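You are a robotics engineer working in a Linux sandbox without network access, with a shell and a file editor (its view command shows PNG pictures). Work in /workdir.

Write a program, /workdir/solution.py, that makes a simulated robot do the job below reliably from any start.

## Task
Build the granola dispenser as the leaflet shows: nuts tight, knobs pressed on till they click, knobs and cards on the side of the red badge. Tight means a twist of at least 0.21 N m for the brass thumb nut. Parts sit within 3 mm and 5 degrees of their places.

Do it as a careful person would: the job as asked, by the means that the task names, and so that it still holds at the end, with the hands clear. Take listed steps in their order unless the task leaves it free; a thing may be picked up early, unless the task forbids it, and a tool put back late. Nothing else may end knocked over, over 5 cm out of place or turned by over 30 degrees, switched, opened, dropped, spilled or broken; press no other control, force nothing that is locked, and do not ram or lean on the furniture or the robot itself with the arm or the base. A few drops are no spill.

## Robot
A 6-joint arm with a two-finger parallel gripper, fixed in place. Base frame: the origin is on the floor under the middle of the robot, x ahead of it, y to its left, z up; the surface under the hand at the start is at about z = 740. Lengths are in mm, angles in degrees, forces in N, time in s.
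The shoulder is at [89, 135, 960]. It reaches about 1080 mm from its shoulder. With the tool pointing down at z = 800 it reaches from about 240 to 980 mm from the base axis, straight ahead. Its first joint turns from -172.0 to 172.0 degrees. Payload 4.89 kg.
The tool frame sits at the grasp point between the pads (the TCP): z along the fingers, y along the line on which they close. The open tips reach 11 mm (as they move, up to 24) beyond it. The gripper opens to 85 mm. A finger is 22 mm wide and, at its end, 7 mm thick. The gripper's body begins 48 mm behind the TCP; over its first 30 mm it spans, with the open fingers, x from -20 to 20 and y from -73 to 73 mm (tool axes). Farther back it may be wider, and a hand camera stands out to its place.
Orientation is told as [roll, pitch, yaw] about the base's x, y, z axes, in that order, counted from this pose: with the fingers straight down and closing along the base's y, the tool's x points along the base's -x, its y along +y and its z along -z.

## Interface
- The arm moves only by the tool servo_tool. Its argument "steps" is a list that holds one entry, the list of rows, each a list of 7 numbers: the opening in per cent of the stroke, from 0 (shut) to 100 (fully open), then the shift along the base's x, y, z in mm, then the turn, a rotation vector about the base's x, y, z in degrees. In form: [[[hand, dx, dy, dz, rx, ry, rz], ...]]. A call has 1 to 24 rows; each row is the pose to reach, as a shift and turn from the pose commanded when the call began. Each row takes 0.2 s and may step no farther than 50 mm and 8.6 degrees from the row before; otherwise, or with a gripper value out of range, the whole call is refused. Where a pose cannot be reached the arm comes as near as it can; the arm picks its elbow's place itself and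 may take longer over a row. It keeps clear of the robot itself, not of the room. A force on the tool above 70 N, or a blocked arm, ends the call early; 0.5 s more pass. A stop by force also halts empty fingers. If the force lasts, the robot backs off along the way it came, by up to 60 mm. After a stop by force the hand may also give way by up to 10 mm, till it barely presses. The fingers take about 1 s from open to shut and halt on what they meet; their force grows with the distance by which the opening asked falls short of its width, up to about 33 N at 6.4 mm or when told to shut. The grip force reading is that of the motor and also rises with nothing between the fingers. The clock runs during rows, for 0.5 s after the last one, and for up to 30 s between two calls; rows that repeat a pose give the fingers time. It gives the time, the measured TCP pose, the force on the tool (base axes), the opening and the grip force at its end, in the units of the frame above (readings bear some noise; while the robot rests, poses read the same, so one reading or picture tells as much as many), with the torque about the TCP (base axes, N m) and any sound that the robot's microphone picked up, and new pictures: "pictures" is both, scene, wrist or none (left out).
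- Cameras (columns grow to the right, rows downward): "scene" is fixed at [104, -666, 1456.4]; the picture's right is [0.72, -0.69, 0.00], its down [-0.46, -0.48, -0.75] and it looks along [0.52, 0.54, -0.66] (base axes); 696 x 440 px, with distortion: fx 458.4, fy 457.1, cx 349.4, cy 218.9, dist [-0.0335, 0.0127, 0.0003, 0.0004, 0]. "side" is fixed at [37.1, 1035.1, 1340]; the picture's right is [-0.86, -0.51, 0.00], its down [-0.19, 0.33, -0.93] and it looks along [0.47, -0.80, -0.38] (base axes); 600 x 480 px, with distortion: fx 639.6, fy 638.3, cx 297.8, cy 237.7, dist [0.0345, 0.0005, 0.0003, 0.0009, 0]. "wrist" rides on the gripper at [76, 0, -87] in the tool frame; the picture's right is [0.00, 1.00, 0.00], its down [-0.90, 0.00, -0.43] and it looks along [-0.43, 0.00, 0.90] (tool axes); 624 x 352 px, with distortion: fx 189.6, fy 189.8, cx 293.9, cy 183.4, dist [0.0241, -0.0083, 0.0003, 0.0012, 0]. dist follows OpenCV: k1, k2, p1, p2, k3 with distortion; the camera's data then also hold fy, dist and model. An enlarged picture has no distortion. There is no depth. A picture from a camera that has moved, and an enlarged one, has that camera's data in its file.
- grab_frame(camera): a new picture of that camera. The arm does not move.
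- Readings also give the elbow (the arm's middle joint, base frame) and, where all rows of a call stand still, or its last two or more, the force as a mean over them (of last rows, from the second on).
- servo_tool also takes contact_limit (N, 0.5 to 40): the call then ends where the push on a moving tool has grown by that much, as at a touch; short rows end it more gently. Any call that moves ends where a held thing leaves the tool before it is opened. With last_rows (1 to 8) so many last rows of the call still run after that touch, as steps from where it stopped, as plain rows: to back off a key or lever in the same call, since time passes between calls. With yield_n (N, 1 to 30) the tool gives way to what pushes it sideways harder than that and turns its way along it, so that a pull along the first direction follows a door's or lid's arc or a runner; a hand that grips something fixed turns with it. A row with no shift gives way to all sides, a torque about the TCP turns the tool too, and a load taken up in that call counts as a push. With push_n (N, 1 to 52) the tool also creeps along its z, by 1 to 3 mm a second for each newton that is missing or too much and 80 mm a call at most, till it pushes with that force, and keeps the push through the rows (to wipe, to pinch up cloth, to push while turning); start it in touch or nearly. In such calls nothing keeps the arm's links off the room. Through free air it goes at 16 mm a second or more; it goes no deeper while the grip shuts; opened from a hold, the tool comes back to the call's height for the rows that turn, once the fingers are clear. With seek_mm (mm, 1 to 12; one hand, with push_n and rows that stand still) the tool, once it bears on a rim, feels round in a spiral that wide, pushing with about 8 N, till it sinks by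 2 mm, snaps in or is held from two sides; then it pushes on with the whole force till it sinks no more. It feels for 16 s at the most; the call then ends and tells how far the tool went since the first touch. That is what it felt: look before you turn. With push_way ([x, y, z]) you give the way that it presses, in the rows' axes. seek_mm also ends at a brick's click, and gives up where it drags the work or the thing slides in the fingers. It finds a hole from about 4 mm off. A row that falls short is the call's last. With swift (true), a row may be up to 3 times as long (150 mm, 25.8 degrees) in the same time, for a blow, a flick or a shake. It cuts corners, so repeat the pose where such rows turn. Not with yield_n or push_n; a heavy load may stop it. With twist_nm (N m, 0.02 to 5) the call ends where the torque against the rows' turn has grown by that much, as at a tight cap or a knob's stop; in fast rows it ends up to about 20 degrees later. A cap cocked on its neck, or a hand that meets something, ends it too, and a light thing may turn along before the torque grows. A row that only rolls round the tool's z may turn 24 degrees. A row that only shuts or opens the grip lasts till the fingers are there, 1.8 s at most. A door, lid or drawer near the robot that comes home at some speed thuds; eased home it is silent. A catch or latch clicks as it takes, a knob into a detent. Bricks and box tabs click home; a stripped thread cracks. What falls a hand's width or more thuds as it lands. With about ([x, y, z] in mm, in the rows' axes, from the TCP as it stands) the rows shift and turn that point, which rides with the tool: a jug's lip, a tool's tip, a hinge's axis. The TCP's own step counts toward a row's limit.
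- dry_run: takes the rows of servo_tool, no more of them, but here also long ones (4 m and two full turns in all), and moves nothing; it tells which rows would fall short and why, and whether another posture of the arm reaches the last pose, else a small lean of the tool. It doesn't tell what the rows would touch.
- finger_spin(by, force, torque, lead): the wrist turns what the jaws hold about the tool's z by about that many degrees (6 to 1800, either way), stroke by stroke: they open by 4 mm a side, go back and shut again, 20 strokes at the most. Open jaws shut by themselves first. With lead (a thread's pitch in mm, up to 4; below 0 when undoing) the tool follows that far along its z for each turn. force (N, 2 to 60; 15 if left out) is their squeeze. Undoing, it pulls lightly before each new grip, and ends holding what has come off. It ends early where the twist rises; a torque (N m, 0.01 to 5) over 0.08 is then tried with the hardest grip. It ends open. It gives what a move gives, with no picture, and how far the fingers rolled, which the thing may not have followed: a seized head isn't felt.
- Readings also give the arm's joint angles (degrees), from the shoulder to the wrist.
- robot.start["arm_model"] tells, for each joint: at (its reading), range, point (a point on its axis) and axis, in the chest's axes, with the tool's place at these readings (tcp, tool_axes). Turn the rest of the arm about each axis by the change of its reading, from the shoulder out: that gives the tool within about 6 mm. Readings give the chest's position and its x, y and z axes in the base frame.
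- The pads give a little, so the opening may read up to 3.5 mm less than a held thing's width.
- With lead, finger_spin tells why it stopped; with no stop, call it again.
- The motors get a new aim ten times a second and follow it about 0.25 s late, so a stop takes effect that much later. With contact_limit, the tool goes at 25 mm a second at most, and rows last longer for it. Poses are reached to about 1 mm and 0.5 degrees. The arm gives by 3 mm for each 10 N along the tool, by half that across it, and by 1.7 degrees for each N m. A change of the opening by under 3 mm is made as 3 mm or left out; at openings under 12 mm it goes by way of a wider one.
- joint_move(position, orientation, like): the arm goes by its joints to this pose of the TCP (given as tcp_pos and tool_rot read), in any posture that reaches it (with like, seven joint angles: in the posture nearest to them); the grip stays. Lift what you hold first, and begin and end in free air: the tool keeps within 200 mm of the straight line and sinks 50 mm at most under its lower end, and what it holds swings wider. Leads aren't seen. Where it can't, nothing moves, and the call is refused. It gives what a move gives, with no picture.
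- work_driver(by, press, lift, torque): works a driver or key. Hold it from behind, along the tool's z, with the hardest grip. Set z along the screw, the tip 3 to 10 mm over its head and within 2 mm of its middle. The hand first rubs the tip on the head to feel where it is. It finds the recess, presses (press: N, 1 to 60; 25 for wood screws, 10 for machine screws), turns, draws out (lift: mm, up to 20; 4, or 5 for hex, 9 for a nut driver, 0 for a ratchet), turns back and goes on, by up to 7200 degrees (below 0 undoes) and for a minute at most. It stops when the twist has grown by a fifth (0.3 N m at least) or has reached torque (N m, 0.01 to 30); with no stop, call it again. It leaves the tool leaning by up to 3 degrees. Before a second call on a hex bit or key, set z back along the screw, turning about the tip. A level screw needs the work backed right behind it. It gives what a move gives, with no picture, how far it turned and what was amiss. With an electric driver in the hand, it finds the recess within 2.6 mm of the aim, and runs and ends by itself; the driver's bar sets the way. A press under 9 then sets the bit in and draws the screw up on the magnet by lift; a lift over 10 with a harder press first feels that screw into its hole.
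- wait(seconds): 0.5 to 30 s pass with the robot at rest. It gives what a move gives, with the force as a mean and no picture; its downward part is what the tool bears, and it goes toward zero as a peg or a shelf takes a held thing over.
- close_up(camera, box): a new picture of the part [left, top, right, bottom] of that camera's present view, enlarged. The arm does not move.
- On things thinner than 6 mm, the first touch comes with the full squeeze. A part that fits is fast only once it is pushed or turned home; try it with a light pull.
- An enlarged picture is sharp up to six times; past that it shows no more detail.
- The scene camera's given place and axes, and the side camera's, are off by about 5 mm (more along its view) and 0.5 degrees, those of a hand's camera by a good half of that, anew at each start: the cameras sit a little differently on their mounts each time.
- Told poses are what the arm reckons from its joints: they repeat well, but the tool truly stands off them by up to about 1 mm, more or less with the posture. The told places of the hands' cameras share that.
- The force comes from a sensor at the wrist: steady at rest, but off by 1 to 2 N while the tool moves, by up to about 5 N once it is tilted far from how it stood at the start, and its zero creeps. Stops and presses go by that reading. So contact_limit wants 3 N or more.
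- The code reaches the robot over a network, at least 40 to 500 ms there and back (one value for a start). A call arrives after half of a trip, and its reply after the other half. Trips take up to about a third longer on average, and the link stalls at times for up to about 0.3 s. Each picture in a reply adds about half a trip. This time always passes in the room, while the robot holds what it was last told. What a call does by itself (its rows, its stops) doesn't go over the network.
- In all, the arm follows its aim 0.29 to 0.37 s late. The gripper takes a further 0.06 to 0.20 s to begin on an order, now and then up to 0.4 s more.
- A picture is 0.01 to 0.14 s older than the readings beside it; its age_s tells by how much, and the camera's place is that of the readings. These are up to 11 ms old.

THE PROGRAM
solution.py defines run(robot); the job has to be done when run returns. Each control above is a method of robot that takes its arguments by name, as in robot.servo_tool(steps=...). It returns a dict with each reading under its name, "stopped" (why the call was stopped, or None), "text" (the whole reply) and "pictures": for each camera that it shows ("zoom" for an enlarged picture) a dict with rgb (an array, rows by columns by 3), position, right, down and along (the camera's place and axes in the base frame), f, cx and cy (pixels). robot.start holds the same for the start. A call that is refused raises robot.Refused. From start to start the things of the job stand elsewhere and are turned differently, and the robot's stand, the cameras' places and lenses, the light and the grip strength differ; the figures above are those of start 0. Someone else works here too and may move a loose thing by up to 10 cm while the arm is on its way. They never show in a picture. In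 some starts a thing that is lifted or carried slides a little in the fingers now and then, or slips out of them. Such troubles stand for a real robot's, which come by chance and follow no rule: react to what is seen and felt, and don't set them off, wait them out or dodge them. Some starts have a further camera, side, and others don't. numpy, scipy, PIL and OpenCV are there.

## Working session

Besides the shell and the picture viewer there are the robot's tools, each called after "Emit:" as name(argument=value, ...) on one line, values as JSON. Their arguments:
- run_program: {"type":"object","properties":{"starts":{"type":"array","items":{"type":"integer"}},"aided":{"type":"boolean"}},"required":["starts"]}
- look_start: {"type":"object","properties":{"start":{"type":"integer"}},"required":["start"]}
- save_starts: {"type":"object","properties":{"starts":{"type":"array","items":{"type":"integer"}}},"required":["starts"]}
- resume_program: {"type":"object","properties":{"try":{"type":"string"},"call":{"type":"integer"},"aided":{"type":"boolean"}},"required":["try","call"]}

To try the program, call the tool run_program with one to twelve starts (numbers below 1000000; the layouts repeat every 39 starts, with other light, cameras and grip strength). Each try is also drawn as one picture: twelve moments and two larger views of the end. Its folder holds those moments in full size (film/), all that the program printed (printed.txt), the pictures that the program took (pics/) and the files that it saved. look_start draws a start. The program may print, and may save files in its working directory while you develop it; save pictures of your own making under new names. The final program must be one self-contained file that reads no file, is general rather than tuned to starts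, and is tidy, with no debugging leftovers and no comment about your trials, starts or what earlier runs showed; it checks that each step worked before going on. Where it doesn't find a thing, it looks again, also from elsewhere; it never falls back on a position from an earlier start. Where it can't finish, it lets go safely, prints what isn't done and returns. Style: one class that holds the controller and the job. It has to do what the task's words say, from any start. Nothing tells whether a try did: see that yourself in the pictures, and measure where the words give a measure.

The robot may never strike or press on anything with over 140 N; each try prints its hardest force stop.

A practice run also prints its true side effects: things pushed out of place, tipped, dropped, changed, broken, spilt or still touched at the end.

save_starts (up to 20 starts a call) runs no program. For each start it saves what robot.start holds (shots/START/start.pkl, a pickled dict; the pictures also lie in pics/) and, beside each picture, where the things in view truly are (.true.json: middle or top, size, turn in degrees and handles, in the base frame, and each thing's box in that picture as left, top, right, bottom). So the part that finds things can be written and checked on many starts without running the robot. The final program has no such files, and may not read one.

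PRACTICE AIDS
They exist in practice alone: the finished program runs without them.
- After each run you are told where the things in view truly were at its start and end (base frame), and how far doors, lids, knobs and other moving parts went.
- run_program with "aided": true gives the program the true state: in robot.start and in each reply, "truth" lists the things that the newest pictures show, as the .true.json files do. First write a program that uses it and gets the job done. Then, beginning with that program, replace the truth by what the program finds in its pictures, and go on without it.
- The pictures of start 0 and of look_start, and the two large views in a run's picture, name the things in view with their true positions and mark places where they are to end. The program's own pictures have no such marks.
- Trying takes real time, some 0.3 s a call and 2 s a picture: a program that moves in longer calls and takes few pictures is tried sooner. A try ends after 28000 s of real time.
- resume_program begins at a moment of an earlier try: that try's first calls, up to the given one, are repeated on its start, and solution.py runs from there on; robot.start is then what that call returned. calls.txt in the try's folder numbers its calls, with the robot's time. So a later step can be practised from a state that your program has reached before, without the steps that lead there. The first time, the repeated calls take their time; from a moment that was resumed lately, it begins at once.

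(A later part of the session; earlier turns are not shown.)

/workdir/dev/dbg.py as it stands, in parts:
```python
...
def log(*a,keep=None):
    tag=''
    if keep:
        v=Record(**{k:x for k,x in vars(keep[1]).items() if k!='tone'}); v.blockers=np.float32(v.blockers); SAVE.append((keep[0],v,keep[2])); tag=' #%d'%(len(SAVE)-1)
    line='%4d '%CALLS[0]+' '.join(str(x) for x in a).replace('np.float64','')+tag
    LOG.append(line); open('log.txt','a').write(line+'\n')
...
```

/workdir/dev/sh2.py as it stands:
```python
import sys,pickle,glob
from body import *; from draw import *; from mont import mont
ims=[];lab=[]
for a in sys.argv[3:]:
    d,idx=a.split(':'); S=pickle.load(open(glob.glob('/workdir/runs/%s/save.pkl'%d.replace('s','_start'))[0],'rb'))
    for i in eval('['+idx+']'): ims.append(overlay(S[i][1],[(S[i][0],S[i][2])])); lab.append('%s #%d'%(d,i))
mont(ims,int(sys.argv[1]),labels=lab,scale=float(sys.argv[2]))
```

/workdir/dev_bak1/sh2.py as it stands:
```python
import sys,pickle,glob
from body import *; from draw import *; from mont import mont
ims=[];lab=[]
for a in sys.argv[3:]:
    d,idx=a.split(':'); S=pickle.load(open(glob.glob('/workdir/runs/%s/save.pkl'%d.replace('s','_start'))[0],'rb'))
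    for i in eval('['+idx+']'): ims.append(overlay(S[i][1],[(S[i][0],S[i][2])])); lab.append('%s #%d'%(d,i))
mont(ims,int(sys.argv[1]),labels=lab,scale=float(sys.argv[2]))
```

```bash
cd /workdir; cat dev/parts.py; cat dev/dbg.py
```

```text
from geo import *


# ---------------------------------------------------------------- the kit
# A part's frame has its origin in the middle of its foot, z up and -y toward the badge's side.

PLATE_TOP, POST_TOP, STUD_TOP, STUD_X, BAY_X = 10.0, 98.0, 118.0, 115.0, 52.2
AXLE_HEIGHT, SPINDLE_END, KNOB_DEPTH = 19.2, 54.2, 11.2
PITCH, NUT_TRAVEL, HOPPER_TOP = 1.25, 7.6, 104.1
SLOTS = pose(0, -22, 5), pose(0, 22, 5)


def stud_shape():
    return join(block((-9.7, 9.7), (-14.2, 14.2), (PLATE_TOP, 97.6), (1,), 2),
                lathe([(3.8, POST_TOP), (3.8, 109), (3.8, 117), (2.9, STUD_TOP), (0, STUD_TOP)], (2, 3), (1,), 10))


def stand_shape():
    post = placed(join(stud_shape(), lines(*[[(x, y, 14), (x, y, 95)] for x in (-9.7, 9.7) for y in (-14.4, 14.4)])), pose(STUD_X))
    rails = [block((-81, 81), (y * 31.4, y * 34.6), (PLATE_TOP, 12), (1,), 2) for y in (-1, 1)]
    badge = block((-50, 50), (-57.6, -40.6), (PLATE_TOP, 10.2), (1,))
    return join(block((-129, 129), (-59.4, 59.4), (0, 9.6), (1,), 4), both(post), badge, *rails)


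def bridge_shape():
    window = placed(square([(24, 0), (24, 10)], (0, 1), trim=1), pose(BAY_X))
    hole = placed(lathe([(4.8, 0), (4.8, 10)], (1,), sides=10), pose(STUD_X))
    top = [[(a, b, 9.9), (c, b, 9.9), (c, d, 9.9), (a, d, 9.9)]
           for a, b, c, d in ((0, -24, 28, 24), (76.4, -24, 128, 24), (0, 24, 128, 36), (0, -36, 128, -24))]
    return join(square([(36, 0), (36, 10)], (1,), 92, 1), both(join(window, hole, shape(faces=top))))


def housing_shape():
    out, inn, top, slot = 28.7, 25.0, 61.0, 4.45
    walls, edges = [block((inn, out), (-out, out), (7.1, top))], [[(r, 1 - r, top), (r, r - 1, top)] for r in (out, inn)]
    for y in (-1, 1):
        walls += [block((9, out), (y * inn, y * out), (7.1, top)), block((slot, out), (y * inn, y * out), (7.1, 53.6))]
        edges.append([(out, y * out, 11), (out, y * out, top - 1)])
        for r in (out, inn):
            edges += [[(9.5, y * r, top), (r - 1, y * r, top)], [(slot, y * r, 29.6), (slot, y * r, 52.6)],
                      [(9, y * r, top), (slot, y * r, 53.6)], [(0, y * r, 28.6), (4, y * r, 28.6)]]
    foot = square([(21, 0), (24.1, 0), (24.1, 7.1), (out, 7.1), (out, 28.6), (inn, 28.6), (inn, 10.5), (21, 10.5), (21, 0)],
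                  (0, 1, 3, 7))
    return join(both(join(*walls, lines(*edges))), foot)


def wheel_shape(whole=True):
    """The wheel, or only its collar and spindle, which look the same however it is turned on its axle."""
    blade = join(block((3, 20.9), (-1.1, 1.1), (-22.2, 22.2)),
                 lines(*[[(20.9, y, -21), (20.9, y, 21)] for y in (-1.1, 1.1)],
                       *[[(8, y, z), (20, y, z)] for y in (-1.1, 1.1) for z in (-22.2, 22.2)]))
    rest = [lathe([(0, -33), (4, -33), (4, -22.2), (4, 22.2), (4, 31)], (1,), (1, 3), 12)]
    rest += [placed(blade, pose(yaw=60 * i)) for i in range(6)]
    spindle = lathe([(4, 31), (8, 31), (8, 43), (4, 43), (4, SPINDLE_END - 0.8), (3.2, SPINDLE_END), (0, SPINDLE_END)],
                    (1, 2, 5), (1, 3), 12)
    return placed(join(spindle, *rest * whole), pose(z=AXLE_HEIGHT) @ turn(X * 90))


def pocket_shape():
    cheek = join(block((28.2, 30.7), (-53.6, -46), (73, 98), (1,), 0.3),
                 lines([(30.7, -53.6, 74), (30.7, -53.6, 97)], [(28.2, -53.6, 77), (28.2, -53.6, 97)],
                       [(0, -53.6, 73), (30, -53.6, 73)], [(0, -53.6, 76), (27, -53.6, 76)]))
    return join(both(cheek), block((-30.7, 30.7), (-53.6, -46), (73, 76)))


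def hopper_shape(clear=True):
    """The hopper; if clear, its walls hide nothing."""
    glass = square([(16.7, 0), (19.7, 0), (19.7, 13.4), (46, 38.3), (46, HOPPER_TOP), (42.9, HOPPER_TOP), (42.9, 38.3)],
                   range(7), trim=5, ribs=(1, 2, 3))
    return join(shape(glass.edges) if clear else glass, pocket_shape())


def rim_shape():
    """The top of a hopper, which shows best once the machine is under it."""
    return join(shape(square([(46, HOPPER_TOP), (42.9, HOPPER_TOP)], (0, 1), trim=5).edges), pocket_shape())


def card_shape():
    return join(block((-26.2, 26.2), (-1.4, 1.4), (0, 52), (0, 1)),
                both(lines(*[[(26.2, y, 2), (26.2, y, 50)] for y in (-1.4, 1.4)])))


def holder_shape(slots=SLOTS):
    return join(block((-33.8, 33.8), (-35.6, 35.6), (0, 22), (0, 1)), *[placed(card_shape(), slot) for slot in slots])


def grip(width, low, opening, yaws, x=0.0, y=0.0, cost=0.0):
    """A way to hold a part: its width there, the height of the finger tips and the hand's turns over (x, y)."""
    return [Record(width=width, low=low, opening=opening, T=pose(x, y, 0, yaw), cost=cost) for yaw in yaws]


def wall_grips(width, low, opening, out, sides):
    """Ways to pinch the walls on these sides, which stand so far out from the middle."""
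    return [way for side in sides for way in grip(width, low, opening, (side, side + 180), *apply(pose(yaw=side), Y * out)[:2])]


def pinch(width, middle, opening, yaws, aside=7, cost=0.0):
    """Ways to hold a part round this point however it lies, with the point up to aside mm off the middle of the pads."""
    return [Record(width=width, opening=opening, T=pose(*middle, yaw), aside=aside, cost=cost) for yaw in yaws]


def wall_pinches(width, height, opening, out, sides, along=(0,), cost=0.0):
    return [way for side in sides for x in along
            for way in pinch(width, apply(pose(yaw=side), (x, out, height)), opening, (side, side + 180), cost=cost + abs(x) / 10)]


def kind(form, boxes, period=360, grips=(), depth=0.0, pinches=()):
    """boxes (half x, half y, foot, top, middle x, middle y) enclose the part; it looks the same after a turn by
    period (0: after any); depth is how far it slides into its seat. Grips are for building it in, pinches for
    setting it upright or aside."""
    return Record(shape=form, boxes=[tuple(b) + (0, 0)[len(b) - 4:] for b in boxes], period=period, grips=grips,
                  depth=depth, pinches=pinches)


FOUR, TWO, ROUND = (0, 90, 180, 270), (0, 180), range(0, 360, 15)
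KINDS = {
    'stand': kind(stand_shape(), [(130, 60, 0, 13)] + [(10, 15, 0, STUD_TOP, x, 0) for x in (-STUD_X, STUD_X)]),
    'stud': kind(stud_shape(), [(4, 4, POST_TOP, STUD_TOP)], 0),
    'leaflet': kind(None, [(217, 148.5, -3, 11, 0, 148.5)]),
    'easel': kind(None, [(215, 110, 0, 15, 0, 112), (215, 60, 0, 110, 0, 155), (215, 32, 0, 195, 0, 155)]),
    'catcher': kind(square([(28.9, 2.8), (28.9, 16.9), (25.9, 16.9), (25.9, 4.5), (0, 4.5)], range(3), 73.5, 5),
                    [(102.5, 29, 0, 17)], 180,
                    [g for x in (-15, 0, 15) for g in grip(58, 6.5, 74, TWO, x, cost=abs(x) / 5)], 107,
                    [p for x in (0, -30, 30) for p in pinch(58, (x, 0, 10), 74, TWO)]),
    'bridge': kind(bridge_shape(), [(128, 36, 0, 10)], 180, grip(72, 1.8, 85, TWO), 20,
                   [p for x in (0, -30, 30) for p in pinch(72, (x, 0, 5), 85, TWO)]),
    'nut': kind(lathe([(4.2, 0), (6, 0), (6, 5.7), (13.85, 5.7), (13.85, 17.3), (4.2, 17.3), (4.2, 0)], range(6), (1, 3), 16),
                [(13, 13, 0, 17.5)], 0, grip(28, 6, 42, ROUND), 2.4, pinch(28, Z * 11.5, 40, ROUND)),
    'chute': kind(square([(16.8, 0), (23.7, 11.5), (23.7, 22.4), (29, 22.4), (29, 36.3), (25.9, 36.3), (24.9, 35.1),
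                          (24.9, 26.4), (19.9, 26.4), (19.9, 11.5), (15.2, 0)], (0, 1, 3, 4, 5, 6, 7, 8, 10), ribs=(0, 1, 3)),
                  [(29, 29, 0, 36.3)], 90, grip(58, 24.5, 72, FOUR), 22.4, pinch(58, Z * 29.4, 72, FOUR)),
    'housing': kind(housing_shape(), [(28.7, 28.7, 0, 61)], 180, grip(57.4, 42, 72, TWO) + grip(57.4, 38, 72, (90, 270)), 7.1,
                    pinch(57.4, Z * 42, 72, FOUR) + pinch(57.4, Z * 24, 72, FOUR)),
    'wheel': kind(wheel_shape(), [(21, 22.5, 0, 38.4), (8, 44, 11, 27.5, 0, -11)], 360,
                  grip(16, 10, 30, (90, 270), y=-45.5), 50, pinch(16, (0, -39, AXLE_HEIGHT), 30, (90, 270)) + pinch(44.4, Z * 38, 54, TWO, cost=6)),
    'knob': kind(lathe([(4.2, 12), (4.2, 0), (17, 0), (17, 18.2), (15, 20.3), (0, 20.3)], (1, 2, 3, 4), (2,), 16),
                 [(16, 16, 0, 20.3)], 0, grip(34.5, 2, 48, ROUND), KNOB_DEPTH, pinch(34.5, Z * 9.5, 46, ROUND)),
    'seal': kind(square([(24.2, 0), (24.2, 6.3), (29, 6.3), (29, 15.2), (21.8, 15.2), (20.6, 13.9), (20.6, 0), (24.2, 0)], (0, 2, 3, 5, 6)),
                 [(29, 29, 0, 15.2)], 90, grip(58, 7.5, 72, FOUR), 6.3,
                 pinch(58, Z * 10.7, 70, FOUR) + wall_pinches(8, 9, 20, 25, FOUR, cost=10)),
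    'hopper': kind(hopper_shape(), [(46, 46, 25, 104), (24, 24, 0, 25), (31, 4, 73, 98, 0, -50)], 360,
                   wall_grips(3, 80, 26, 44.5, (0, 90, 270)), 13.4,
                   wall_pinches(3, 92, 24, 44.5, (0, 90, 270), (0, -22, 22)) + pinch(39.4, Z * 6, 54, FOUR, 10)),
    'card': kind(card_shape(), [(26.5, 1.5, 0, 52)], 360, grip(3, 34, 20, TWO), 29,
                 pinch(3, Z * 42, 20, TWO) + pinch(52.4, Z * 42, 58, (90, 270), 11)),
    'holder': kind(holder_shape(), [(34, 36, 0, 22)]),
    'lid': kind(join(square([(0, 0), (42.6, 0), (42.6, 7.1), (45.4, 7.1), (45.4, 10.3), (0, 10.3)], (1, 3, 4), trim=5),
                     lathe([(11.9, 10.3), (11.9, 27.3), (10, 29.5), (0, 29.5)], (0, 1, 2), (0,), 16)),
                [(45.5, 45.5, 0, 10.4), (11, 11, 10, 29.5)], 90, grip(23.8, 12.5, 40, ROUND), 7.1,
                pinch(23.8, Z * 22, 40, ROUND)),
}


def thing_of(name, T, **more):
    """A thing in the room. If it is doubtful it has to be looked for, first in its likely poses; a card in the holder has a slot."""
    known = dict(shape=KINDS[name].shape, boxes=KINDS[name].boxes) if name in KINDS else dict(shape=None)
    state = dict(colour=SKINS.get(name), built=False, doubtful=False, parked=False, likely=(), slot=None, side=0)
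    return Record(kind=name, T=T, **known | state | more)


def spots(x, y, z):
    return [(a * x, b * y, z) for a in (-1, 1) for b in (-1, 1)]


# Colours are bounds on brightness, red over green and green over blue, as logarithms against the table's.
DARK, PALE = ((-9, -0.2, -0.2), (-0.45, 0.2, 0.2)), ((-0.4, -0.13, -0.13), (9, 0.13, 0.13))
RED, ORANGE = ((-9, 0.3, -0.2), (0.1, 9, 0.25)), ((-9, 0.2, 0.2), (0.2, 9, 9))
BRASS, WOOD = ((-9, -0.1, 0.2), (9, 0.45, 9)), ((-0.9, 0.08, 0.1), (0.1, 0.45, 0.5))
GREEN, TEAL = ((-9, -9, 0.2), (0.2, -0.15, 9)), ((-9, -9, -0.25), (0.2, -0.15, 0.2))
GREY = (-1.4, -0.2, -0.2), (9, 0.2, 0.2)

# How many of each kind there are, and the colours that it shows at which of its points.
KIT = {
    'stand': (1, [(RED, [(x, -49, 10.2) for x in (-42, -34, 34, 42)])]),
    'catcher': (1, [(DARK, spots(50, 10, 4.5))]),
    'bridge': (1, [(WOOD, spots(90, 20, 10))]),
    'nut': (2, [(BRASS, spots(6.4, 6.4, 17.3))]),
    'chute': (2, [(DARK, spots(22.4, 10, 26.4) + spots(10, 22.4, 26.4))]),
    'housing': (2, [(PALE, spots(26.8, 15, 61) + spots(17, 26.8, 61))]),
    'wheel': (2, [(ORANGE, spots(9, 12, 22))]),
    'knob': (2, [(DARK, spots(7, 7, 20.3))]),
    'seal': (2, [(GREEN, spots(25.4, 12, 15.2) + spots(12, 25.4, 15.2))]),
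    'hopper': (2, [(PALE, spots(30, 30, 30))]),
    'holder': (1, [(colour, apply(slot, spots(20, 0.7, 52) + spots(22, 0, 48))) for colour, slot in zip((ORANGE, TEAL), SLOTS)]),
    'lid': (2, [(DARK, spots(28, 28, 10.3))]),
}
SKINS = {name: looks[0][0] for name, (_, looks) in KIT.items()} | dict(stand=GREY, housing=GREY, holder=GREY)

# The leaflet's steps: the part, its side as seen from the badge (-1 left, 1 right), what it goes on, and where on that.
STEPS = [('catcher', 0, 'stand', pose(z=11)), ('bridge', 0, 'stand', pose(z=POST_TOP))] + [
    (name, side, on, pose(side * x) @ place) for name, on, x, place in (
        ('nut', 'stud', 0, pose(z=STUD_TOP - 2.4)),
        ('chute', 'bridge', BAY_X, pose(z=-12.4)),
        ('housing', 'chute', 0, pose(z=28.9)),
        ('wheel', 'housing', 0, pose(z=32.6 - AXLE_HEIGHT)),
        ('knob', 'wheel', 0, pose(0, KNOB_DEPTH - SPINDLE_END, AXLE_HEIGHT) @ turn(X * 90)),
        ('seal', 'housing', 0, pose(z=54.7)),
        ('hopper', 'seal', 0, pose(z=1.8)),
        ('card', 'hopper', 0, pose(0, -48.3, 76)),
        ('lid', 'hopper', 0, pose(z=97))) for side in (-1, 1)]
import pickle, os, traceback
np.set_printoptions(precision=2,suppress=True,linewidth=170)
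SAVE=[]; CALLS=[0]; LOG=[]
def fmt(T): return '%s r%s'%(T[:3,3],rotvec_of(T))
def heard(r): return [l for l in r['text'].split('\n') if l.startswith('heard')]
def log(*a,keep=None):
    tag=''
    if keep:
        v=Record(**{k:x for k,x in vars(keep[1]).items() if k!='tone'}); v.blockers=np.float32(v.blockers); SAVE.append((keep[0],v,keep[2])); tag=' #%d'%(len(SAVE)-1)
    line='%4d '%CALLS[0]+' '.join(str(x) for x in a).replace('np.float64','')+tag
    LOG.append(line); open('log.txt','a').write(line+'\n')
def checkpoint(j,name,side,say=1):
    d={k:v for k,v in vars(j).items() if k not in('robot','prepare')}; d['reply']={k:v for k,v in j.reply.items() if k!='pictures'}
    pickle.dump((CALLS[0],d),open('ck_%s%d.pkl'%(name,side),'wb')); say and log('checkpoint',name,side)
class Counting:
    def __init__(s,r): s.r=r; s.start=r.start; s.Refused=r.Refused
    def __getattr__(s,n):
        f=getattr(s.r,n)
        def g(**k):
            CALLS[0]+=1; r=f(**k)
            if 'tcp_pos' in r: open('trace.txt','a').write('%d %s %s %s -> %s %s F%s M%s w%.1f %s %s\n'%(CALLS[0],n,{a:b for a,b in k.items() if a not in('steps','pictures')},('%dx'%len(k['steps'][0])+str(np.array(k['steps'][0][-1]))) if 'steps' in k else '',r['tcp_pos'],r['tool_rot'],r['ft_force'],r['moment'],r['width'],(r['stopped'] or '')[:200],heard(r)))
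            return r
        return g
def run(robot):
    robot=Counting(robot); j=None
    try:
        if os.path.exists('/workdir/dev/RESUME'):
            CALLS[0],d=pickle.load(open('/workdir/runs/'+open('/workdir/dev/RESUME').read().strip(),'rb'))
            j=DispenserBuilder.__new__(DispenserBuilder); vars(j).update(d); j.robot=robot
            for t in j.things+list(j.built.values()):
                old=vars(t); vars(t).update(vars(thing_of(t.kind,t.T))|old)
                if old.get('home'): t.built=True
                if t.kind in KIT and not t.built and t.kind!='holder' or t.kind=='card': t.shape=KINDS[t.kind].shape
            for t,side,c in zip(j.all('card'),(-1,1),(ORANGE,TEAL)): t.side,t.colour=side,c
            for k,v in dict(blocked=[],rest=pose(513,40,1083)).items(): vars(j).setdefault(k,v)
            if os.path.exists('/workdir/dev/EXP.py'): exec(open('/workdir/dev/EXP.py').read(),globals()|dict(j=j))
            else: j.prepare=lambda:0; j.run()
        else:
            j=DispenserBuilder(robot)
            if os.path.exists('/workdir/dev/EXP.py'): exec(open('/workdir/dev/EXP.py').read(),globals()|dict(j=j))
            else: j.run()
    except Exception: log(traceback.format_exc()); print(traceback.format_exc().strip().split('\n')[-1][:200])
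    finally:
        pickle.dump(SAVE,open('save.pkl','wb'))
if os.path.exists('/workdir/dev/DROP'):
    import random
    _travel,_glide=DispenserBuilder.travel,DispenserBuilder.glide
    DROP=eval(open('/workdir/dev/DROP').read())
    def travel(s,goal,opening=None):
        p=s.held; s.dropping=False
        if p and not getattr(p,'tested',0):
            p.tested=1; random.seed(int(abs(p.T[:3,3].sum()*1000))+DROP.get('seed',0)); s.dropping=random.random()<DROP.get(p.kind,0)
        _travel(s,goal,opening)
    def glide(s,poses):
        if not getattr(s,'dropping',0): return _glide(s,poses)
        s.dropping=False; k=random.randint(min(2,len(poses)-1),len(poses)-1); rows=[]
        poses=(poses+poses[-1:]*3)[:k+3]
        if len(poses)>24: s.servo(poses[:-24]); poses=poses[-24:]
        for i,T in enumerate(poses): rows.append([min(100,s.plan.way.opening/0.85) if i>=len(poses)-3 else s.opening/0.85,*(T[:3,3]-s.aim[:3,3]),*rotvec_of(T@inverse(s.aim))])
        s.note(s.robot.servo_tool(steps=[np.round(rows,3).tolist()],pictures='none')); s.aim=s.hand.copy(); s.opening=s.plan.way.opening
        log('DROPPED',s.held.kind,(s.hand@inverse(s.held.grasp))[:3,3]); s.note(s.robot.wait(seconds=0.5)); s.keep_hold(s.look_at(s.held))
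    DispenserBuilder.travel,DispenserBuilder.glide=travel,glide
```

```bash
cd /workdir; cat dev/an.py | head -40; cat dev/lg2.sh; awk '/TAKE wheel/{p=1} /TAKE knob/{p=0} p' runs/043_start91/log.txt | grep -v 'stop\|short' | cut -c1-150 | head -40
```

```text
import sys,re,glob
def nums(s): return [float(x) for x in re.findall(r'-?\d+\.\d*(?:e-?\d+)?',s)]
for d in sorted(glob.glob('/workdir/runs/%s*'%sys.argv[1])):
    out=[]; step=''; L=open(d+'/log.txt').read().split('\n'); shorts=0; c=0
    def flush():
        global shorts
        if shorts>(2 if 'knob' not in step else 4): out.append('%s probes%d'%(step,shorts))
        shorts=0
    for l in L:
        m=re.match(r' *(\d+) +(.*)',l)
        if not m:
            if re.match(r'\S*(Error|Trouble|Refused)',l): out.append('!! '+l[:120])
            continue
        c,t=m.groups(); tag=(re.findall(r'#\d+',t) or [''])[0]; n=nums(t); t=re.sub(r' +',' ',t)
        if t.startswith('checkpoint'): flush(); step=''.join(t.split()[1:3])
        elif t.startswith('short'): shorts+=1
        elif t.startswith('found'):
            if not t.endswith('[]'): out.append('missing '+t[t.rindex('['):])
        elif t.startswith('TAKE'):
            g=re.search(r'lean (\d+) -> (\d+) to tilt (\d+) \[ ?(\S+) +(\S+?) ?\] cost (\S+)',t)
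            if t.split()[1] not in step or float(g[6])>22 or 'PARK' in t or abs(n[3])+abs(n[4])>8: out.append('@%s take %s %s>%s t%s c%.0f'%(c,t.split()[1],g[1],g[2],g[3],float(g[6])))
        elif t.startswith('in hand'):
            if n[6]<0.45 and 'card' not in step: out.append('%s@%s hand %.2f%s'%(step,c,n[6],tag))
        elif t.startswith('measure'):
            if n[6]<(0.38 if 'hopper' in t else 0.5): out.append('%s@%s %s %.2f%s'%(step,c,t.split()[1],n[6],tag))
        elif t.startswith('TROUBLE') and not (out and 'DROP' in out[-1]): out.append('\n   %s@%s %s'%(step,c,t[12:70]))
        elif t.startswith('DROPPED'): out.append('\n   DROP %s(%s)'%(t.split()[1],','.join('%.0f'%x for x in n)))
        elif t.startswith('neighbour'): out.append(t)
        elif t.startswith('sighting'):
            g=re.search(r'sighting (\w+) (\d+) range\((\d+).*\[(.*)\] tilt (\d+) share (\S+) colour (\S+) merit (\S+)',t)
            if not out or not out[-1].startswith('s%s@%s'%(g[2],c)): out.append('s%s@%s %s(%s)t%s %s/%s/%s'%(g[2],c,g[1],','.join('%.0f'%x for x in nums(g[4])),g[5],g[6],g[7],g[8]))
        elif t.startswith('confirm'): out[-1]+=tag
        elif t.startswith('stop') and 'touch' not in t[:11] and 'left the tool' not in t: out.append('%s@%s %s'%(step,c,t[:90]))
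        elif t.startswith('calibration') and min(n[12:])<0.6: out.append('cal %.2f'%min(n[12:]))
    flush(); print(d.split('/')[-1],'calls',c,open(d+'/printed.txt').read().strip().split('\n')[-1][:40],'|','; '.join(out)[:int(sys.argv[2]) if len(sys.argv)>2 else 1200])
sed 's/  */ /g; s/\[ /[/g; s/ \]/]/g' /workdir/runs/$1*/log.txt | awk -v a=${2:-0} -v b=${3:-9999} '$1>=a && $1<=b' | grep -v 'measure\|in hand\|stop touch\|grasp off\|File\|^ [a-z^]\|spin\|short\|grip\|confirm\|look for\|back\|studs\|checkpoint\|heard' | awk '/sighting/{if($1==c&&$4==r)next; c=$1;r=$4} {print}' | sed 's/ r\[[^]]*\]//; s/range([^)]*) //; s/\.[0-9][0-9]*\([] ]\)/\1/; s/ t [0-9.]*$//' | cut -c1-120
 291 TAKE wheel [607.26 206.48 739.22] r[  -0.     -0.   -115.92] lean 0 -> 0 to tilt 0 [794.91  52.04] cost 9.0  width 16 t 921.7
 294    measure wheel moved [-0.98 -0.72  0.  ] r[0.   0.   0.22] 0.68 #82
 297    measure wheel moved [-0.33 -0.03  0.  ] r[0.   0.   0.18] 0.69 #83
 300    grip 16.0 43.5 [-0.3 -0.8  1.5]
 301    measure wheel moved [-0.47  0.29  0.  ] r[ 0.    0.   -1.23] 0.56 #84
 301    grasp off plan [-0.27 -1.66 -0.02] r[-0.06  0.02  1.4 ]
 301    in hand [-1.71 -0.05  1.76] r[-0.   -1.78  0.55] 0.65 #85
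 305    in hand [-0.59 -0.24  0.6 ] r[ 0.   -0.52  0.21] 0.59 #86
 308    in hand [-0.33 -0.06  0.46] r[ 0.   -0.02  0.3 ] 0.6 #87
 314    measure wheel moved [-0.16  0.99  0.  ] r[0. 0. 0.] 0.6 #88
 314 checkpoint wheel 1
 320    measure housing moved [ 0.1  -0.89  0.  ] r[0.   0.   0.11] 0.54 #89
 320 TAKE wheel [ 623.88 -193.02  739.22] r[  0.     0.   -85.25] lean 0 -> 0 to tilt 0 [795.18 -51.33] cost 9.2  width 16 t 985.6
 323    measure wheel moved [-1.56 -0.44  0.  ] r[0.   0.   0.04] 0.69 #90
 326    measure wheel moved [-0.31 -0.05  0.  ] r[0.   0.   0.08] 0.7 #91
 329    grip 16.0 43.9 [ 0.3 -1.4  1.1]
 330    measure wheel moved [-0.71  0.3   0.  ] r[ 0.    0.   -1.45] 0.55 #92
 330    grasp off plan [-0.46 -1.79  0.08] r[-0.06 -0.21  1.43]
 330    in hand [ 2.01 -0.31 -2.01] r[-0.    0.    0.93] 0.56 #93
 334    in hand [-3.38 -0.07  3.03] r[-0.01 -2.08 -0.03] 0.57 #94
 337    in hand [-0.2   0.19  0.46] r[-0.    0.13 -0.51] 0.56 #95
 361    in hand [ 0.76  0.34 -0.65] r[-0.    1.17 -0.64] 0.47 #96
 361    in hand [-12.92   0.    18.72] r[ 0.    8.67 -0.  ] 0.58 #97
 361    in hand [ 0.17 -0.23 -0.15] r[ 0.   -0.11 -0.76] 0.54 #98
 364    in hand [ 2.91  0.15 -0.92] r[ 0.02 -2.84  1.7 ] 0.59 #99
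 437    in hand [1.44 0.06 1.57] r[ 0.02 -5.25  0.21] 0.52 #100
 437    in hand [3.59 0.   7.64] r[ -0.   -23.03   0.  ] 0.43 #101
 437    in hand [-0.9   0.48  1.61] r[ 0.01  0.68 -1.79] 0.61 #102
 440    in hand [ 2.5   0.17 -0.46] r[ 0.   -4.27  1.61] 0.43 #103
 440    in hand [-15.44  -0.   -19.45] r[-0.   13.72  0.  ] 0.42 #104
 440    in hand [-0.43 -0.71  0.47] r[-0.    0.31 -1.71] 0.44 #105
 440    in hand [ -7.34   0.26 -20.57] r[ 0.   -0.   -3.09] 0.42 #106
 440    in hand [ 0.44 -0.63 -0.35] r[-0.   -2.37  0.49] 0.51 #107
 462 TROUBLE the wheel does not go in
 463    in hand [ 0.   -0.37  0.09] r[-0.   -3.59  0.03] 0.5 #108
 463    in hand [-3.12  0.   17.15] r[  0.  -13.2   0. ] 0.45 #109
 463    in hand [-0.48  0.12  1.8 ] r[-0.    0.83  0.09] 0.46 #110
 463    in hand [-0.33  0.17 -1.03] r[-0.   -0.    1.57] 0.53 #111
 463    in hand [ 0.3  -0.26  0.91] r[ 0.01 -3.21 -1.01] 0.49 #112
 465    in hand [-1.29  2.45  4.22] r[0.01 1.63 7.7 ] 0.45 #113
```

```bash
cd /workdir; cat > dev/ih.py <<'E'
import sys,glob,re,numpy as np,collections
D=collections.defaultdict(list)
for run in sys.argv[1:]:
  for f in sorted(glob.glob('/workdir/runs/%s_*/log.txt'%run)):
    kind=None;first=False
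    for l in open(f):
        m=re.search(r'TAKE (\w+)',l)
        if m: kind=m.group(1);first=True
        m=re.search(r'in hand \[(.*?)\] r\[(.*?)\] ([\d.]+)',l)
        if m:
            v=[float(x) for x in m.group(1).split()]+[float(x) for x in m.group(2).split()]+[float(m.group(3))]
            D[kind,first].append(v+[f.split('/')[-2]]); first=False
np.set_printoptions(precision=1,suppress=True,linewidth=170)
for k in sorted(D):
    a=np.array([v[:7] for v in D[k]])
    print(k,len(a),'med|.|',np.median(abs(a[:,:6]),0),'p90',np.percentile(abs(a[:,:6]),90,axis=0),'score p10/50 %.2f %.2f'%tuple(np.percentile(a[:,6],(10,50))))
E
python3 dev/ih.py 037 042 043
```

```text
('bridge', False) 50 med|.| [0.1 0.  0.1 0.  0.1 0. ] p90 [0.1 0.1 0.2 0.  0.2 0. ] score p10/50 0.74 0.79
('bridge', True) 25 med|.| [0.  0.  0.2 0.  0.1 0. ] p90 [0.1 0.  0.3 0.  0.2 0. ] score p10/50 0.74 0.82
('card', True) 48 med|.| [1.4 0.3 1.  0.  2.1 0.7] p90 [2.  0.7 2.1 0.  2.5 1.5] score p10/50 0.71 0.75
('catcher', False) 75 med|.| [0.  0.  0.1 0.  0.  0. ] p90 [2.9 0.  0.1 0.  0.1 0. ] score p10/50 0.73 0.83
('catcher', True) 26 med|.| [0.  0.  0.2 0.  0.2 0. ] p90 [0.8 0.  0.6 0.  0.3 0. ] score p10/50 0.82 0.91
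('chute', False) 230 med|.| [0.1 0.1 0.3 0.  0.1 0.1] p90 [0.3 0.2 0.7 0.  0.3 0.2] score p10/50 0.51 0.67
('chute', True) 57 med|.| [0.3 0.  0.4 0.  0.1 0. ] p90 [0.5 0.  0.7 0.  0.2 0.1] score p10/50 0.70 0.77
('hopper', False) 221 med|.| [0.1 0.  0.1 0.  0.  0.1] p90 [0.2 0.2 0.3 0.  0.1 0.2] score p10/50 0.48 0.52
('hopper', True) 50 med|.| [0.2 0.2 0.5 0.  0.1 0.1] p90 [0.4 0.4 0.7 0.  0.2 0.2] score p10/50 0.56 0.60
('housing', False) 114 med|.| [0.1 0.  0.1 0.  0.1 0.1] p90 [0.3 0.1 0.3 0.  0.2 0.2] score p10/50 0.72 0.78
('housing', True) 50 med|.| [0.3 0.  0.6 0.  0.1 0.1] p90 [0.5 0.  0.8 0.  0.2 0.1] score p10/50 0.75 0.77
('knob', False) 344 med|.| [0.  0.  0.1 0.  0.2 0. ] p90 [0.5 0.1 0.6 0.  1.  1.1] score p10/50 0.60 0.73
('knob', True) 55 med|.| [0.1 0.  0.4 0.  0.5 0. ] p90 [0.8 0.1 0.8 0.  1.4 1. ] score p10/50 0.80 0.85
('lid', False) 336 med|.| [0.1 0.  0.1 0.  0.1 0. ] p90 [0.7 0.1 0.4 0.  4.4 0.6] score p10/50 0.55 0.72
('lid', True) 58 med|.| [0.1 0.  0.2 0.  0.1 0. ] p90 [0.2 0.1 0.4 0.  0.2 0.1] score p10/50 0.73 0.83
('nut', False) 108 med|.| [0.2 0.1 0.3 0.  0.3 0. ] p90 [0.5 0.1 0.7 0.  1.8 0.3] score p10/50 0.82 0.86
('nut', True) 57 med|.| [0.2 0.  0.4 0.  2.5 0. ] p90 [0.4 0.1 0.6 0.  2.8 0. ] score p10/50 0.82 0.89
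('seal', False) 133 med|.| [0.1 0.  0.2 0.  0.1 0. ] p90 [0.3 0.1 0.5 0.  0.4 0.1] score p10/50 0.80 0.86
('seal', True) 54 med|.| [0.1 0.  0.2 0.  0.2 0. ] p90 [0.3 0.  0.6 0.  0.5 0.1] score p10/50 0.87 0.91
('wheel', False) 166 med|.| [0.3 0.1 0.4 0.  0.5 0.4] p90 [2.6 0.3 2.9 0.  3.  1.8] score p10/50 0.51 0.66
('wheel', True) 51 med|.| [1.2 0.  1.4 0.  1.3 0.3] p90 [1.6 0.1 1.8 0.  1.9 1.1] score p10/50 0.65 0.72
```

```bash
cd /workdir/dev; python3 sh2.py 3 0.7 043s91:85,93,94,96,97,99; cat body.py | head -120
```

```text
from parts import *


# ---------------------------------------------------------------- the arm and the hand
# The hand's frame sits at the TCP with z against the fingers, y along their closing and the camera toward -x.

def tip_reach(width):
    """How far the finger tips reach beyond the TCP at this opening."""
    return min(np.sqrt(57 ** 2 - (width / 2 - 5.6) ** 2) - 32.5, 24.2)


@functools.lru_cache(16)
def hand_balls(width):
    """Balls (x, y, z, radius with margin) round the hand; the first 24 are the pads."""
    tip, half = -tip_reach(width), width / 2
    knuckle = 54 + width * 0.11
    pads = [(x, s * (half + y), tip + z, 0.5) for s in (-1, 1) for x in (-11, 0, 11) for y, z in ((0, 0), (7, 0), (12, 8), (0, 14))]
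    rest = [(x, s * y, z, r) for s in (-1, 1) for x in (-5, 5) for y, z, r in (
        (half + 7, tip + 18, 8), (half + 7, tip + 30, 9), (half + 17, tip + 46, 13), (half / 2 + 5, tip + 58, 15),
        ((half + 17 + knuckle) / 2, (tip + 108) / 2, 15), (knuckle, 66, 16), (knuckle - 6, 84, 16))]
    rest += [(0, y, 68, 24) for y in (-14, 14)] + [(0, 0, z, 43) for z in (112, 145)]
    rest += [(-80, 0, 98, 25), (-55, 0, 114, 14), (43, 0, 90, 23), (43, 0, 110, 23)]
    return np.array(pads + rest, float)


def hand_faces(width):
    """Faces of the fingers, which hide things from the hand's camera."""
    tip, half = -tip_reach(width), width / 2
    blocks = [block(xs, (s * ys[0], s * ys[1]), zs) for s in (-1, 1) for xs, ys, zs in (
        ((-12, 12), (half - 1, half + 8), (tip - 1, tip + 8)), ((-12, 12), (half - 1, half + 15), (tip + 6, 60)),
        ((-12, 12), (half + 10, half + 38), (tip + 42, 80)), ((-20, 20), (max(half - 13, 0), half + 12), (42, 80)))]
    return join(*blocks, block((-20, 20), (-73, 73), (53, 80))).faces


def arm_of(model, chest):
    """The arm's lengths and limits from the robot's own model of it."""
    point, axis = np.array(model['point']), np.array(model['axis'])
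    side = axis[1]
    flat = point - np.outer((point - point[0]) @ side, side)
    return Record(root=point[0] + chest, upper=np.linalg.norm(flat[3] - flat[1]), fore=np.linalg.norm(flat[4] - flat[3]),
                  aside=(point[6] - point[0]) @ side, fore_aside=(point[4] - point[0]) @ side,
                  wrist=(point[5] - point[6]) @ axis[5], hand=(model['tcp'] - point[5]) @ axis[6],
                  limits=np.array(model['range'])[[0, 1, 3, 4, 5, 6]])


def posture(arm, hand):
    """Joint angles and balls round the links for this pose of the hand (elbow up), or None if out of reach."""
    up = hand[:3, 2]
    centre = hand[:3, 3] + arm.hand * up - arm.root
    far = np.hypot(*centre[:2])
    if far < arm.aside + 120:
        return None
    heading = np.arctan2(centre[1], centre[0]) - np.arcsin(arm.aside / far)
    out, side = np.array([np.cos(heading), np.sin(heading), 0]), np.array([-np.sin(heading), np.cos(heading), 0])
    link = unit(np.cross(side, up))
    wrist = centre - arm.wrist * link - arm.aside * side
    cosine = (wrist @ wrist - arm.upper ** 2 - arm.fore ** 2) / (2 * arm.upper * arm.fore)
    if abs(cosine) > 0.975:
        return None
    bend = np.arccos(cosine)
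    lean = np.arctan2(wrist @ out, wrist[2]) - np.arctan2(arm.fore * np.sin(bend), arm.upper + arm.fore * cosine)
    joints = np.degrees([heading, lean, bend, lean + bend + np.arctan2(link[2], link @ out), np.arccos(-side @ up),
                         -np.arctan2(-hand[:3, 1] @ link, hand[:3, 0] @ link)])
    if (joints < arm.limits[:, 0] + 5).any() or (joints > arm.limits[:, 1] - 5).any() or abs(joints[4] - 90) > 62:
        return None
    elbow = arm.upper * (np.sin(lean) * out + np.cos(lean) * Z)
    fore = arm.fore_aside * side
    links = ((arm.aside * side + elbow / 3, arm.aside * side + elbow, 52), (arm.aside * side + elbow, elbow + fore, 64),
             (elbow + fore, wrist + fore, 54),
             (wrist + fore - 15 * side, wrist + arm.aside * side, 54), (centre - (arm.wrist + 15) * link, centre, 54),
             (centre + 15 * up, centre - 80 * up, 50))
    balls = [np.linspace((*a + arm.root, r), (*b + arm.root, r), 2 + int(np.linalg.norm(b - a) / 25)) for a, b, r in links]
    return Record(joints=joints, balls=np.vstack(balls))


def moved_balls(T, balls):
    return np.c_[apply(T, balls[:, :3]), balls[:, 3]]


@functools.cache
def part_balls(name):
    """Points over the faces of the boxes round a part."""
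    points = []
    for hx, hy, foot, top, x, y in KINDS[name].boxes:
        axes = [np.linspace(a, b, 2 + int((b - a) / 22)) for a, b in ((x - hx, x + hx), (y - hy, y + hy), (foot, top))]
        points += itertools.product(*axes)
    return np.c_[points, np.zeros(len(points))]


@functools.cache
def surface_of(name):
    """Points close together all over a part."""
    grids = []
    for a, b, c, d in (hopper_shape(clear=False) if name == 'hopper' else KINDS[name].shape).faces:
        along, across = (2 + int(np.linalg.norm(corner - a) / 5) for corner in (b, d))
        grids.append(np.linspace(np.linspace(a, b, along), np.linspace(d, c, along), across).reshape(-1, 3))
    return np.vstack(grids)


def points_of(thing):
    return apply(thing.T, part_balls(thing.kind)[:, :3])


def boxes_of(things):
    """The boxes round these things, as inverse poses and half sizes."""
    found = [(inverse(thing.T @ pose(x, y, (foot + top) / 2)), (hx, hy, (top - foot) / 2))
             for thing in things for hx, hy, foot, top, x, y in thing.boxes]
    return np.array([T for T, _ in found]), np.array([half for _, half in found])


def gaps(balls, boxes):
    """Each ball's distance from the nearest box."""
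    frames, halves = boxes
    beyond = abs(balls[:, :3] @ frames[:, :3, :3].transpose(0, 2, 1) + frames[:, None, :3, 3]) - halves[:, None]
    return (np.linalg.norm(np.maximum(beyond, 0), axis=2) + np.minimum(beyond.max(2), 0)).min(0) - balls[:, 3]


def lean_and_yaw(T):
    """The orientation as a turn about the vertical followed by a lean."""
    axis = np.cross(Z, T[:3, 2])
```

View /tmp/a.png

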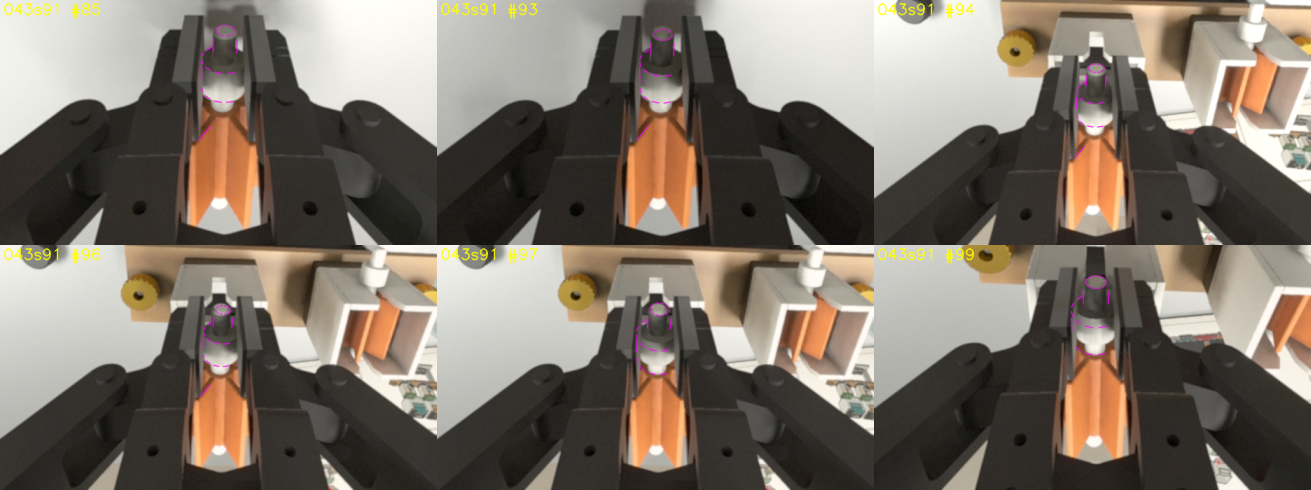

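```bash
cd /workdir; cat > dev/ih2.py <<'E'
import sys,glob,re,numpy as np,collections
np.set_printoptions(precision=1,suppress=True,linewidth=170)
for run in sys.argv[1:]:
  for f in sorted(glob.glob('/workdir/runs/%s_*/log.txt'%run)):
    kind=None;first=False;last=None;n=0
    for l in open(f):
        m=re.search(r'TAKE (\w+).* lean (\d+) -> (\d+)',l)
        if m: kind=m.group(1);first=True;n=0;lean=m.group(2,3)
        m=re.search(r'^ *(\d+) +in hand \[(.*?)\] r\[(.*?)\] ([\d.]+)',l)
        if m:
            v=np.array([float(x) for x in m.group(2).split()]+[float(x) for x in m.group(3).split()])
            sc=float(m.group(4))
            if m.group(1)!=last: n+=1
            if not first and kind!='wheel' and n<=3 and sc>0.6 and (abs(v[0]*.75+v[2]*.66)>1.0 or abs(v[3:]).max()>3): print(f.split('/')[-2][:3]+'s'+f.split('/')[-2][9:],kind,lean,n,'wide' if m.group(1)==last else '',v,sc)
            first=False;last=m.group(1)
E
python3 dev/ih2.py 037 042 043 | cut -c1-100 | head -60
```

```text
037s10 nut ('0', '0') 2  [ 0.3 -0.1 -0.3  0.   3.3  0. ] 0.85
037s10 knob ('45', '45') 2 wide [ 0.   0.  -0.1 -0.  -0.  -3.3] 0.75
037s12 chute ('0', '0') 2 wide [-0.1 -0.  -6.6 -0.  -0.6  0. ] 0.7
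037s12 chute ('0', '0') 2 wide [ 0.   0.  -6.5  0.  -0.   0. ] 0.7
037s12 knob ('45', '45') 2 wide [ 0.8 -0.   0.6 -0.  -0.1  0. ] 0.75
037s12 knob ('45', '45') 2 wide [ 0.8  0.   0.7 -0.   0.  -2.7] 0.74
037s12 seal ('0', '0') 2  [ 0.3 -0.  -2.4  0.  -3.4  0.1] 0.65
037s12 seal ('0', '0') 2 wide [ 0.2  0.  -3.3 -0.  -0.4 -0. ] 0.87
037s14 knob ('45', '45') 2 wide [ 0.1  0.2 -0.1 -0.   0.  -4.7] 0.75
037s16 housing ('0', '0') 2  [ 0.1 -0.1 -4.2 -0.   1.  -0.1] 0.71
037s16 knob ('45', '45') 3 wide [-0.  -0.  -0.  -0.  -0.  -4.3] 0.61
037s8 nut ('0', '0') 2  [-0.3 -0.4 -4.5 -0.   0.3  0.3] 0.63
037s8 nut ('0', '0') 2 wide [ 0.3 -0.  -5.5 -0.  -0.1  0. ] 0.83
042s42 bridge ('0', '0') 3  [ 0.1  0.  -5.5  0.   0.3 -0.1] 0.8
042s43 nut ('0', '0') 2  [-0.   0.   0.2  0.   3.4  0. ] 0.91
042s44 nut ('0', '0') 2  [ 0.5 -0.1 -0.9 -0.  -3.2 -0. ] 0.84
042s44 knob ('45', '45') 3 wide [-2.3 -0.  -7.8 -0.  -0.   4.9] 0.61
042s48 catcher ('0', '0') 2 wide [-2.8  0.  -0.1 -0.   0.1 -0. ] 0.82
042s48 catcher ('0', '0') 2 wide [-3.   0.  -0.1  0.  -0.  -0. ] 0.82
042s48 catcher ('0', '0') 3  [-2.9 -0.   0.  -0.   0.  -0. ] 0.83
042s48 catcher ('0', '0') 3 wide [-2.9 -0.   0.  -0.   0.   0. ] 0.83
042s48 catcher ('0', '0') 3 wide [-3.  0.  0.  0.  0. -0.] 0.83
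042s48 knob ('45', '45') 2  [ 0.1 -0.1  0.2  0.  -1.9  4.6] 0.72
042s48 knob ('45', '45') 2 wide [-0.  -0.  -0.   0.   0.   3.1] 0.68
042s48 knob ('45', '45') 2 wide [ 0.1 -0.2  0.3  0.  -2.   3.5] 0.73
042s50 knob ('0', '2') 2  [ 1.8 -0.2  1.2 -0.   0.2 -0. ] 0.87
042s50 knob ('0', '2') 3  [-1.6  0.1 -1.1  0.  -0.4 -0. ] 0.82
042s57 knob ('45', '45') 3 wide [-2.4  0.  -8.3 -0.  -0.  -9.9] 0.61
042s58 catcher ('0', '0') 2 wide [ 7.   0.   0.  -0.   0.1 -0. ] 0.71
042s58 catcher ('0', '0') 2 wide [ 3.8 -0.   0.1 -0.   0.  -0.1] 0.7
042s58 knob ('30', '60') 2  [ 2.7 -0.2 -1.1 -0.  -0.5 -0.1] 0.83
043s41 catcher ('0', '0') 2 wide [-2.6  0.  -0.1  0.   0.1  0. ] 0.81
043s48 catcher ('0', '0') 2  [-2.7  0.  -0.1 -0.   0.1 -0. ] 0.83
043s48 catcher ('0', '0') 2 wide [-3.  0. -0. -0.  0. -0.] 0.83
043s48 catcher ('0', '0') 2 wide [-2.9  0.  -0.1 -0.  -0.  -0. ] 0.83
043s56 catcher ('0', '0') 2 wide [-3.   0.  -0.1  0.  -0.  -0. ] 0.8
043s56 catcher ('0', '0') 2 wide [-2.9  0.  -0.2 -0.  -0.   0. ] 0.8
043s56 housing ('0', '0') 3 wide [-0.1  0.  -4.4 -0.  -0.2 -0. ] 0.81
043s56 seal ('25', '25') 2  [ 0.1 -0.  -2.5  0.   0.1  0.1] 0.86
043s91 nut ('0', '0') 2  [ 1.  -0.  -4.5 -0.  -2.2 -0.1] 0.8
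043s91 housing ('0', '0') 2 wide [-0.9 -0.  -9.7  0.   0.1 -0. ] 0.69
043s91 housing ('0', '0') 2 wide [-0.9 -0.  -9.8 -0.  -0.   0.2] 0.7
```

```bash
cd /workdir; ls runs/043_start48 | head -50 | tr '\n' ' '; echo; cat dev/chk.py | head -30; grep -n -A22 'TAKE catcher' runs/043_start48/log.txt | cut -c1-130
```

```text
calls.txt ck_bridge0.pkl ck_card-1.pkl ck_card1.pkl ck_catcher0.pkl ck_chute-1.pkl ck_chute1.pkl ck_hopper-1.pkl ck_hopper1.pkl ck_housing-1.pkl ck_housing1.pkl ck_knob-1.pkl ck_knob1.pkl ck_lid-1.pkl ck_lid1.pkl ck_nut-1.pkl ck_nut1.pkl ck_seal-1.pkl ck_seal1.pkl ck_wheel-1.pkl ck_wheel1.pkl film film.png log.txt pics printed.txt save.pkl solution.py trace.txt 
import sys,glob,os
print(os.listdir(sorted(glob.glob('/workdir/runs/%s_*'%sys.argv[1]))[0])[:60])
14: 181 TAKE catcher [598.69  -2.26 739.67] r[ 0.    0.   90.39] lean 0 -> 0 to tilt 0 [846.6   -1.44] cost 6.1  width 58 t 367.9
15- 183    measure catcher moved [ 0.37 -0.04  0.  ] r[ 0.    0.   -0.04] 0.88 #3
16- 186    measure catcher moved [ 0.17 -0.24  0.  ] r[ 0.    0.   -0.01] 0.9 #4
17- 189    grip 58.0 29.0 [-0.6  0.3  0.5]
18- 190    measure catcher moved [-0.45 -0.31  0.  ] r[0.   0.   0.07] 0.89 #5
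19- 190    grasp off plan [-0.07 -0.18  0.15] r[0.1  0.17 0.  ]
20- 190    in hand [ 0.52 -0.    0.1 ] r[-0.    0.25 -0.  ] 0.91 #6
21- 194    in hand [-2.69  0.01 -0.12] r[-0.    0.05 -0.02] 0.83 #7
22- 194    in hand [ 0.34  0.   -0.1 ] r[0.   0.04 0.  ] 0.82 #8
23- 194    in hand [-3.05  0.01 -0.03] r[-0.    0.01 -0.02] 0.83 #9
24- 194    in hand [-2.94  0.   -0.09] r[-0.   -0.   -0.02] 0.83 #10
25- 194    in hand [ 0.17  0.01 -0.01] r[-0.    0.02  0.  ] 0.83 #11
26- 197    in hand [-0.03  0.    0.06] r[ 0.   -0.04 -0.01] 0.83 #12
27- 199    stop touch [ 0.   1.1 -0.8]
28- 199    short [ 0.67  0.12 41.46] [ 1.  -0.1 -0.6]
29- 202    stop touch [-0.1  0.4  0.4]
30- 202    short [ 1.32 -0.34 -0.21] [-0.4 -0.4  1.2]
31- 206    measure catcher moved [1.64 0.28 0.  ] r[ 0.    0.   -0.16] 0.78 #13
32- 206 checkpoint bridge 0
33- 209    measure stud moved [ 0.58 -0.21  0.  ] r[0. 0. 0.] 0.7 #14
34- 211    measure stud moved [ 0.17 -0.16  0.  ] r[0. 0. 0.] 0.71 #15
35- 211    studs apart 229.59372409634463
36- 211 TAKE bridge [711.88  -1.81 739.67] r[ 0.    0.   89.88] lean 0 -> 0 to tilt 0 [845.47  -1.41] cost 3.2  width 72 t 429.6
```

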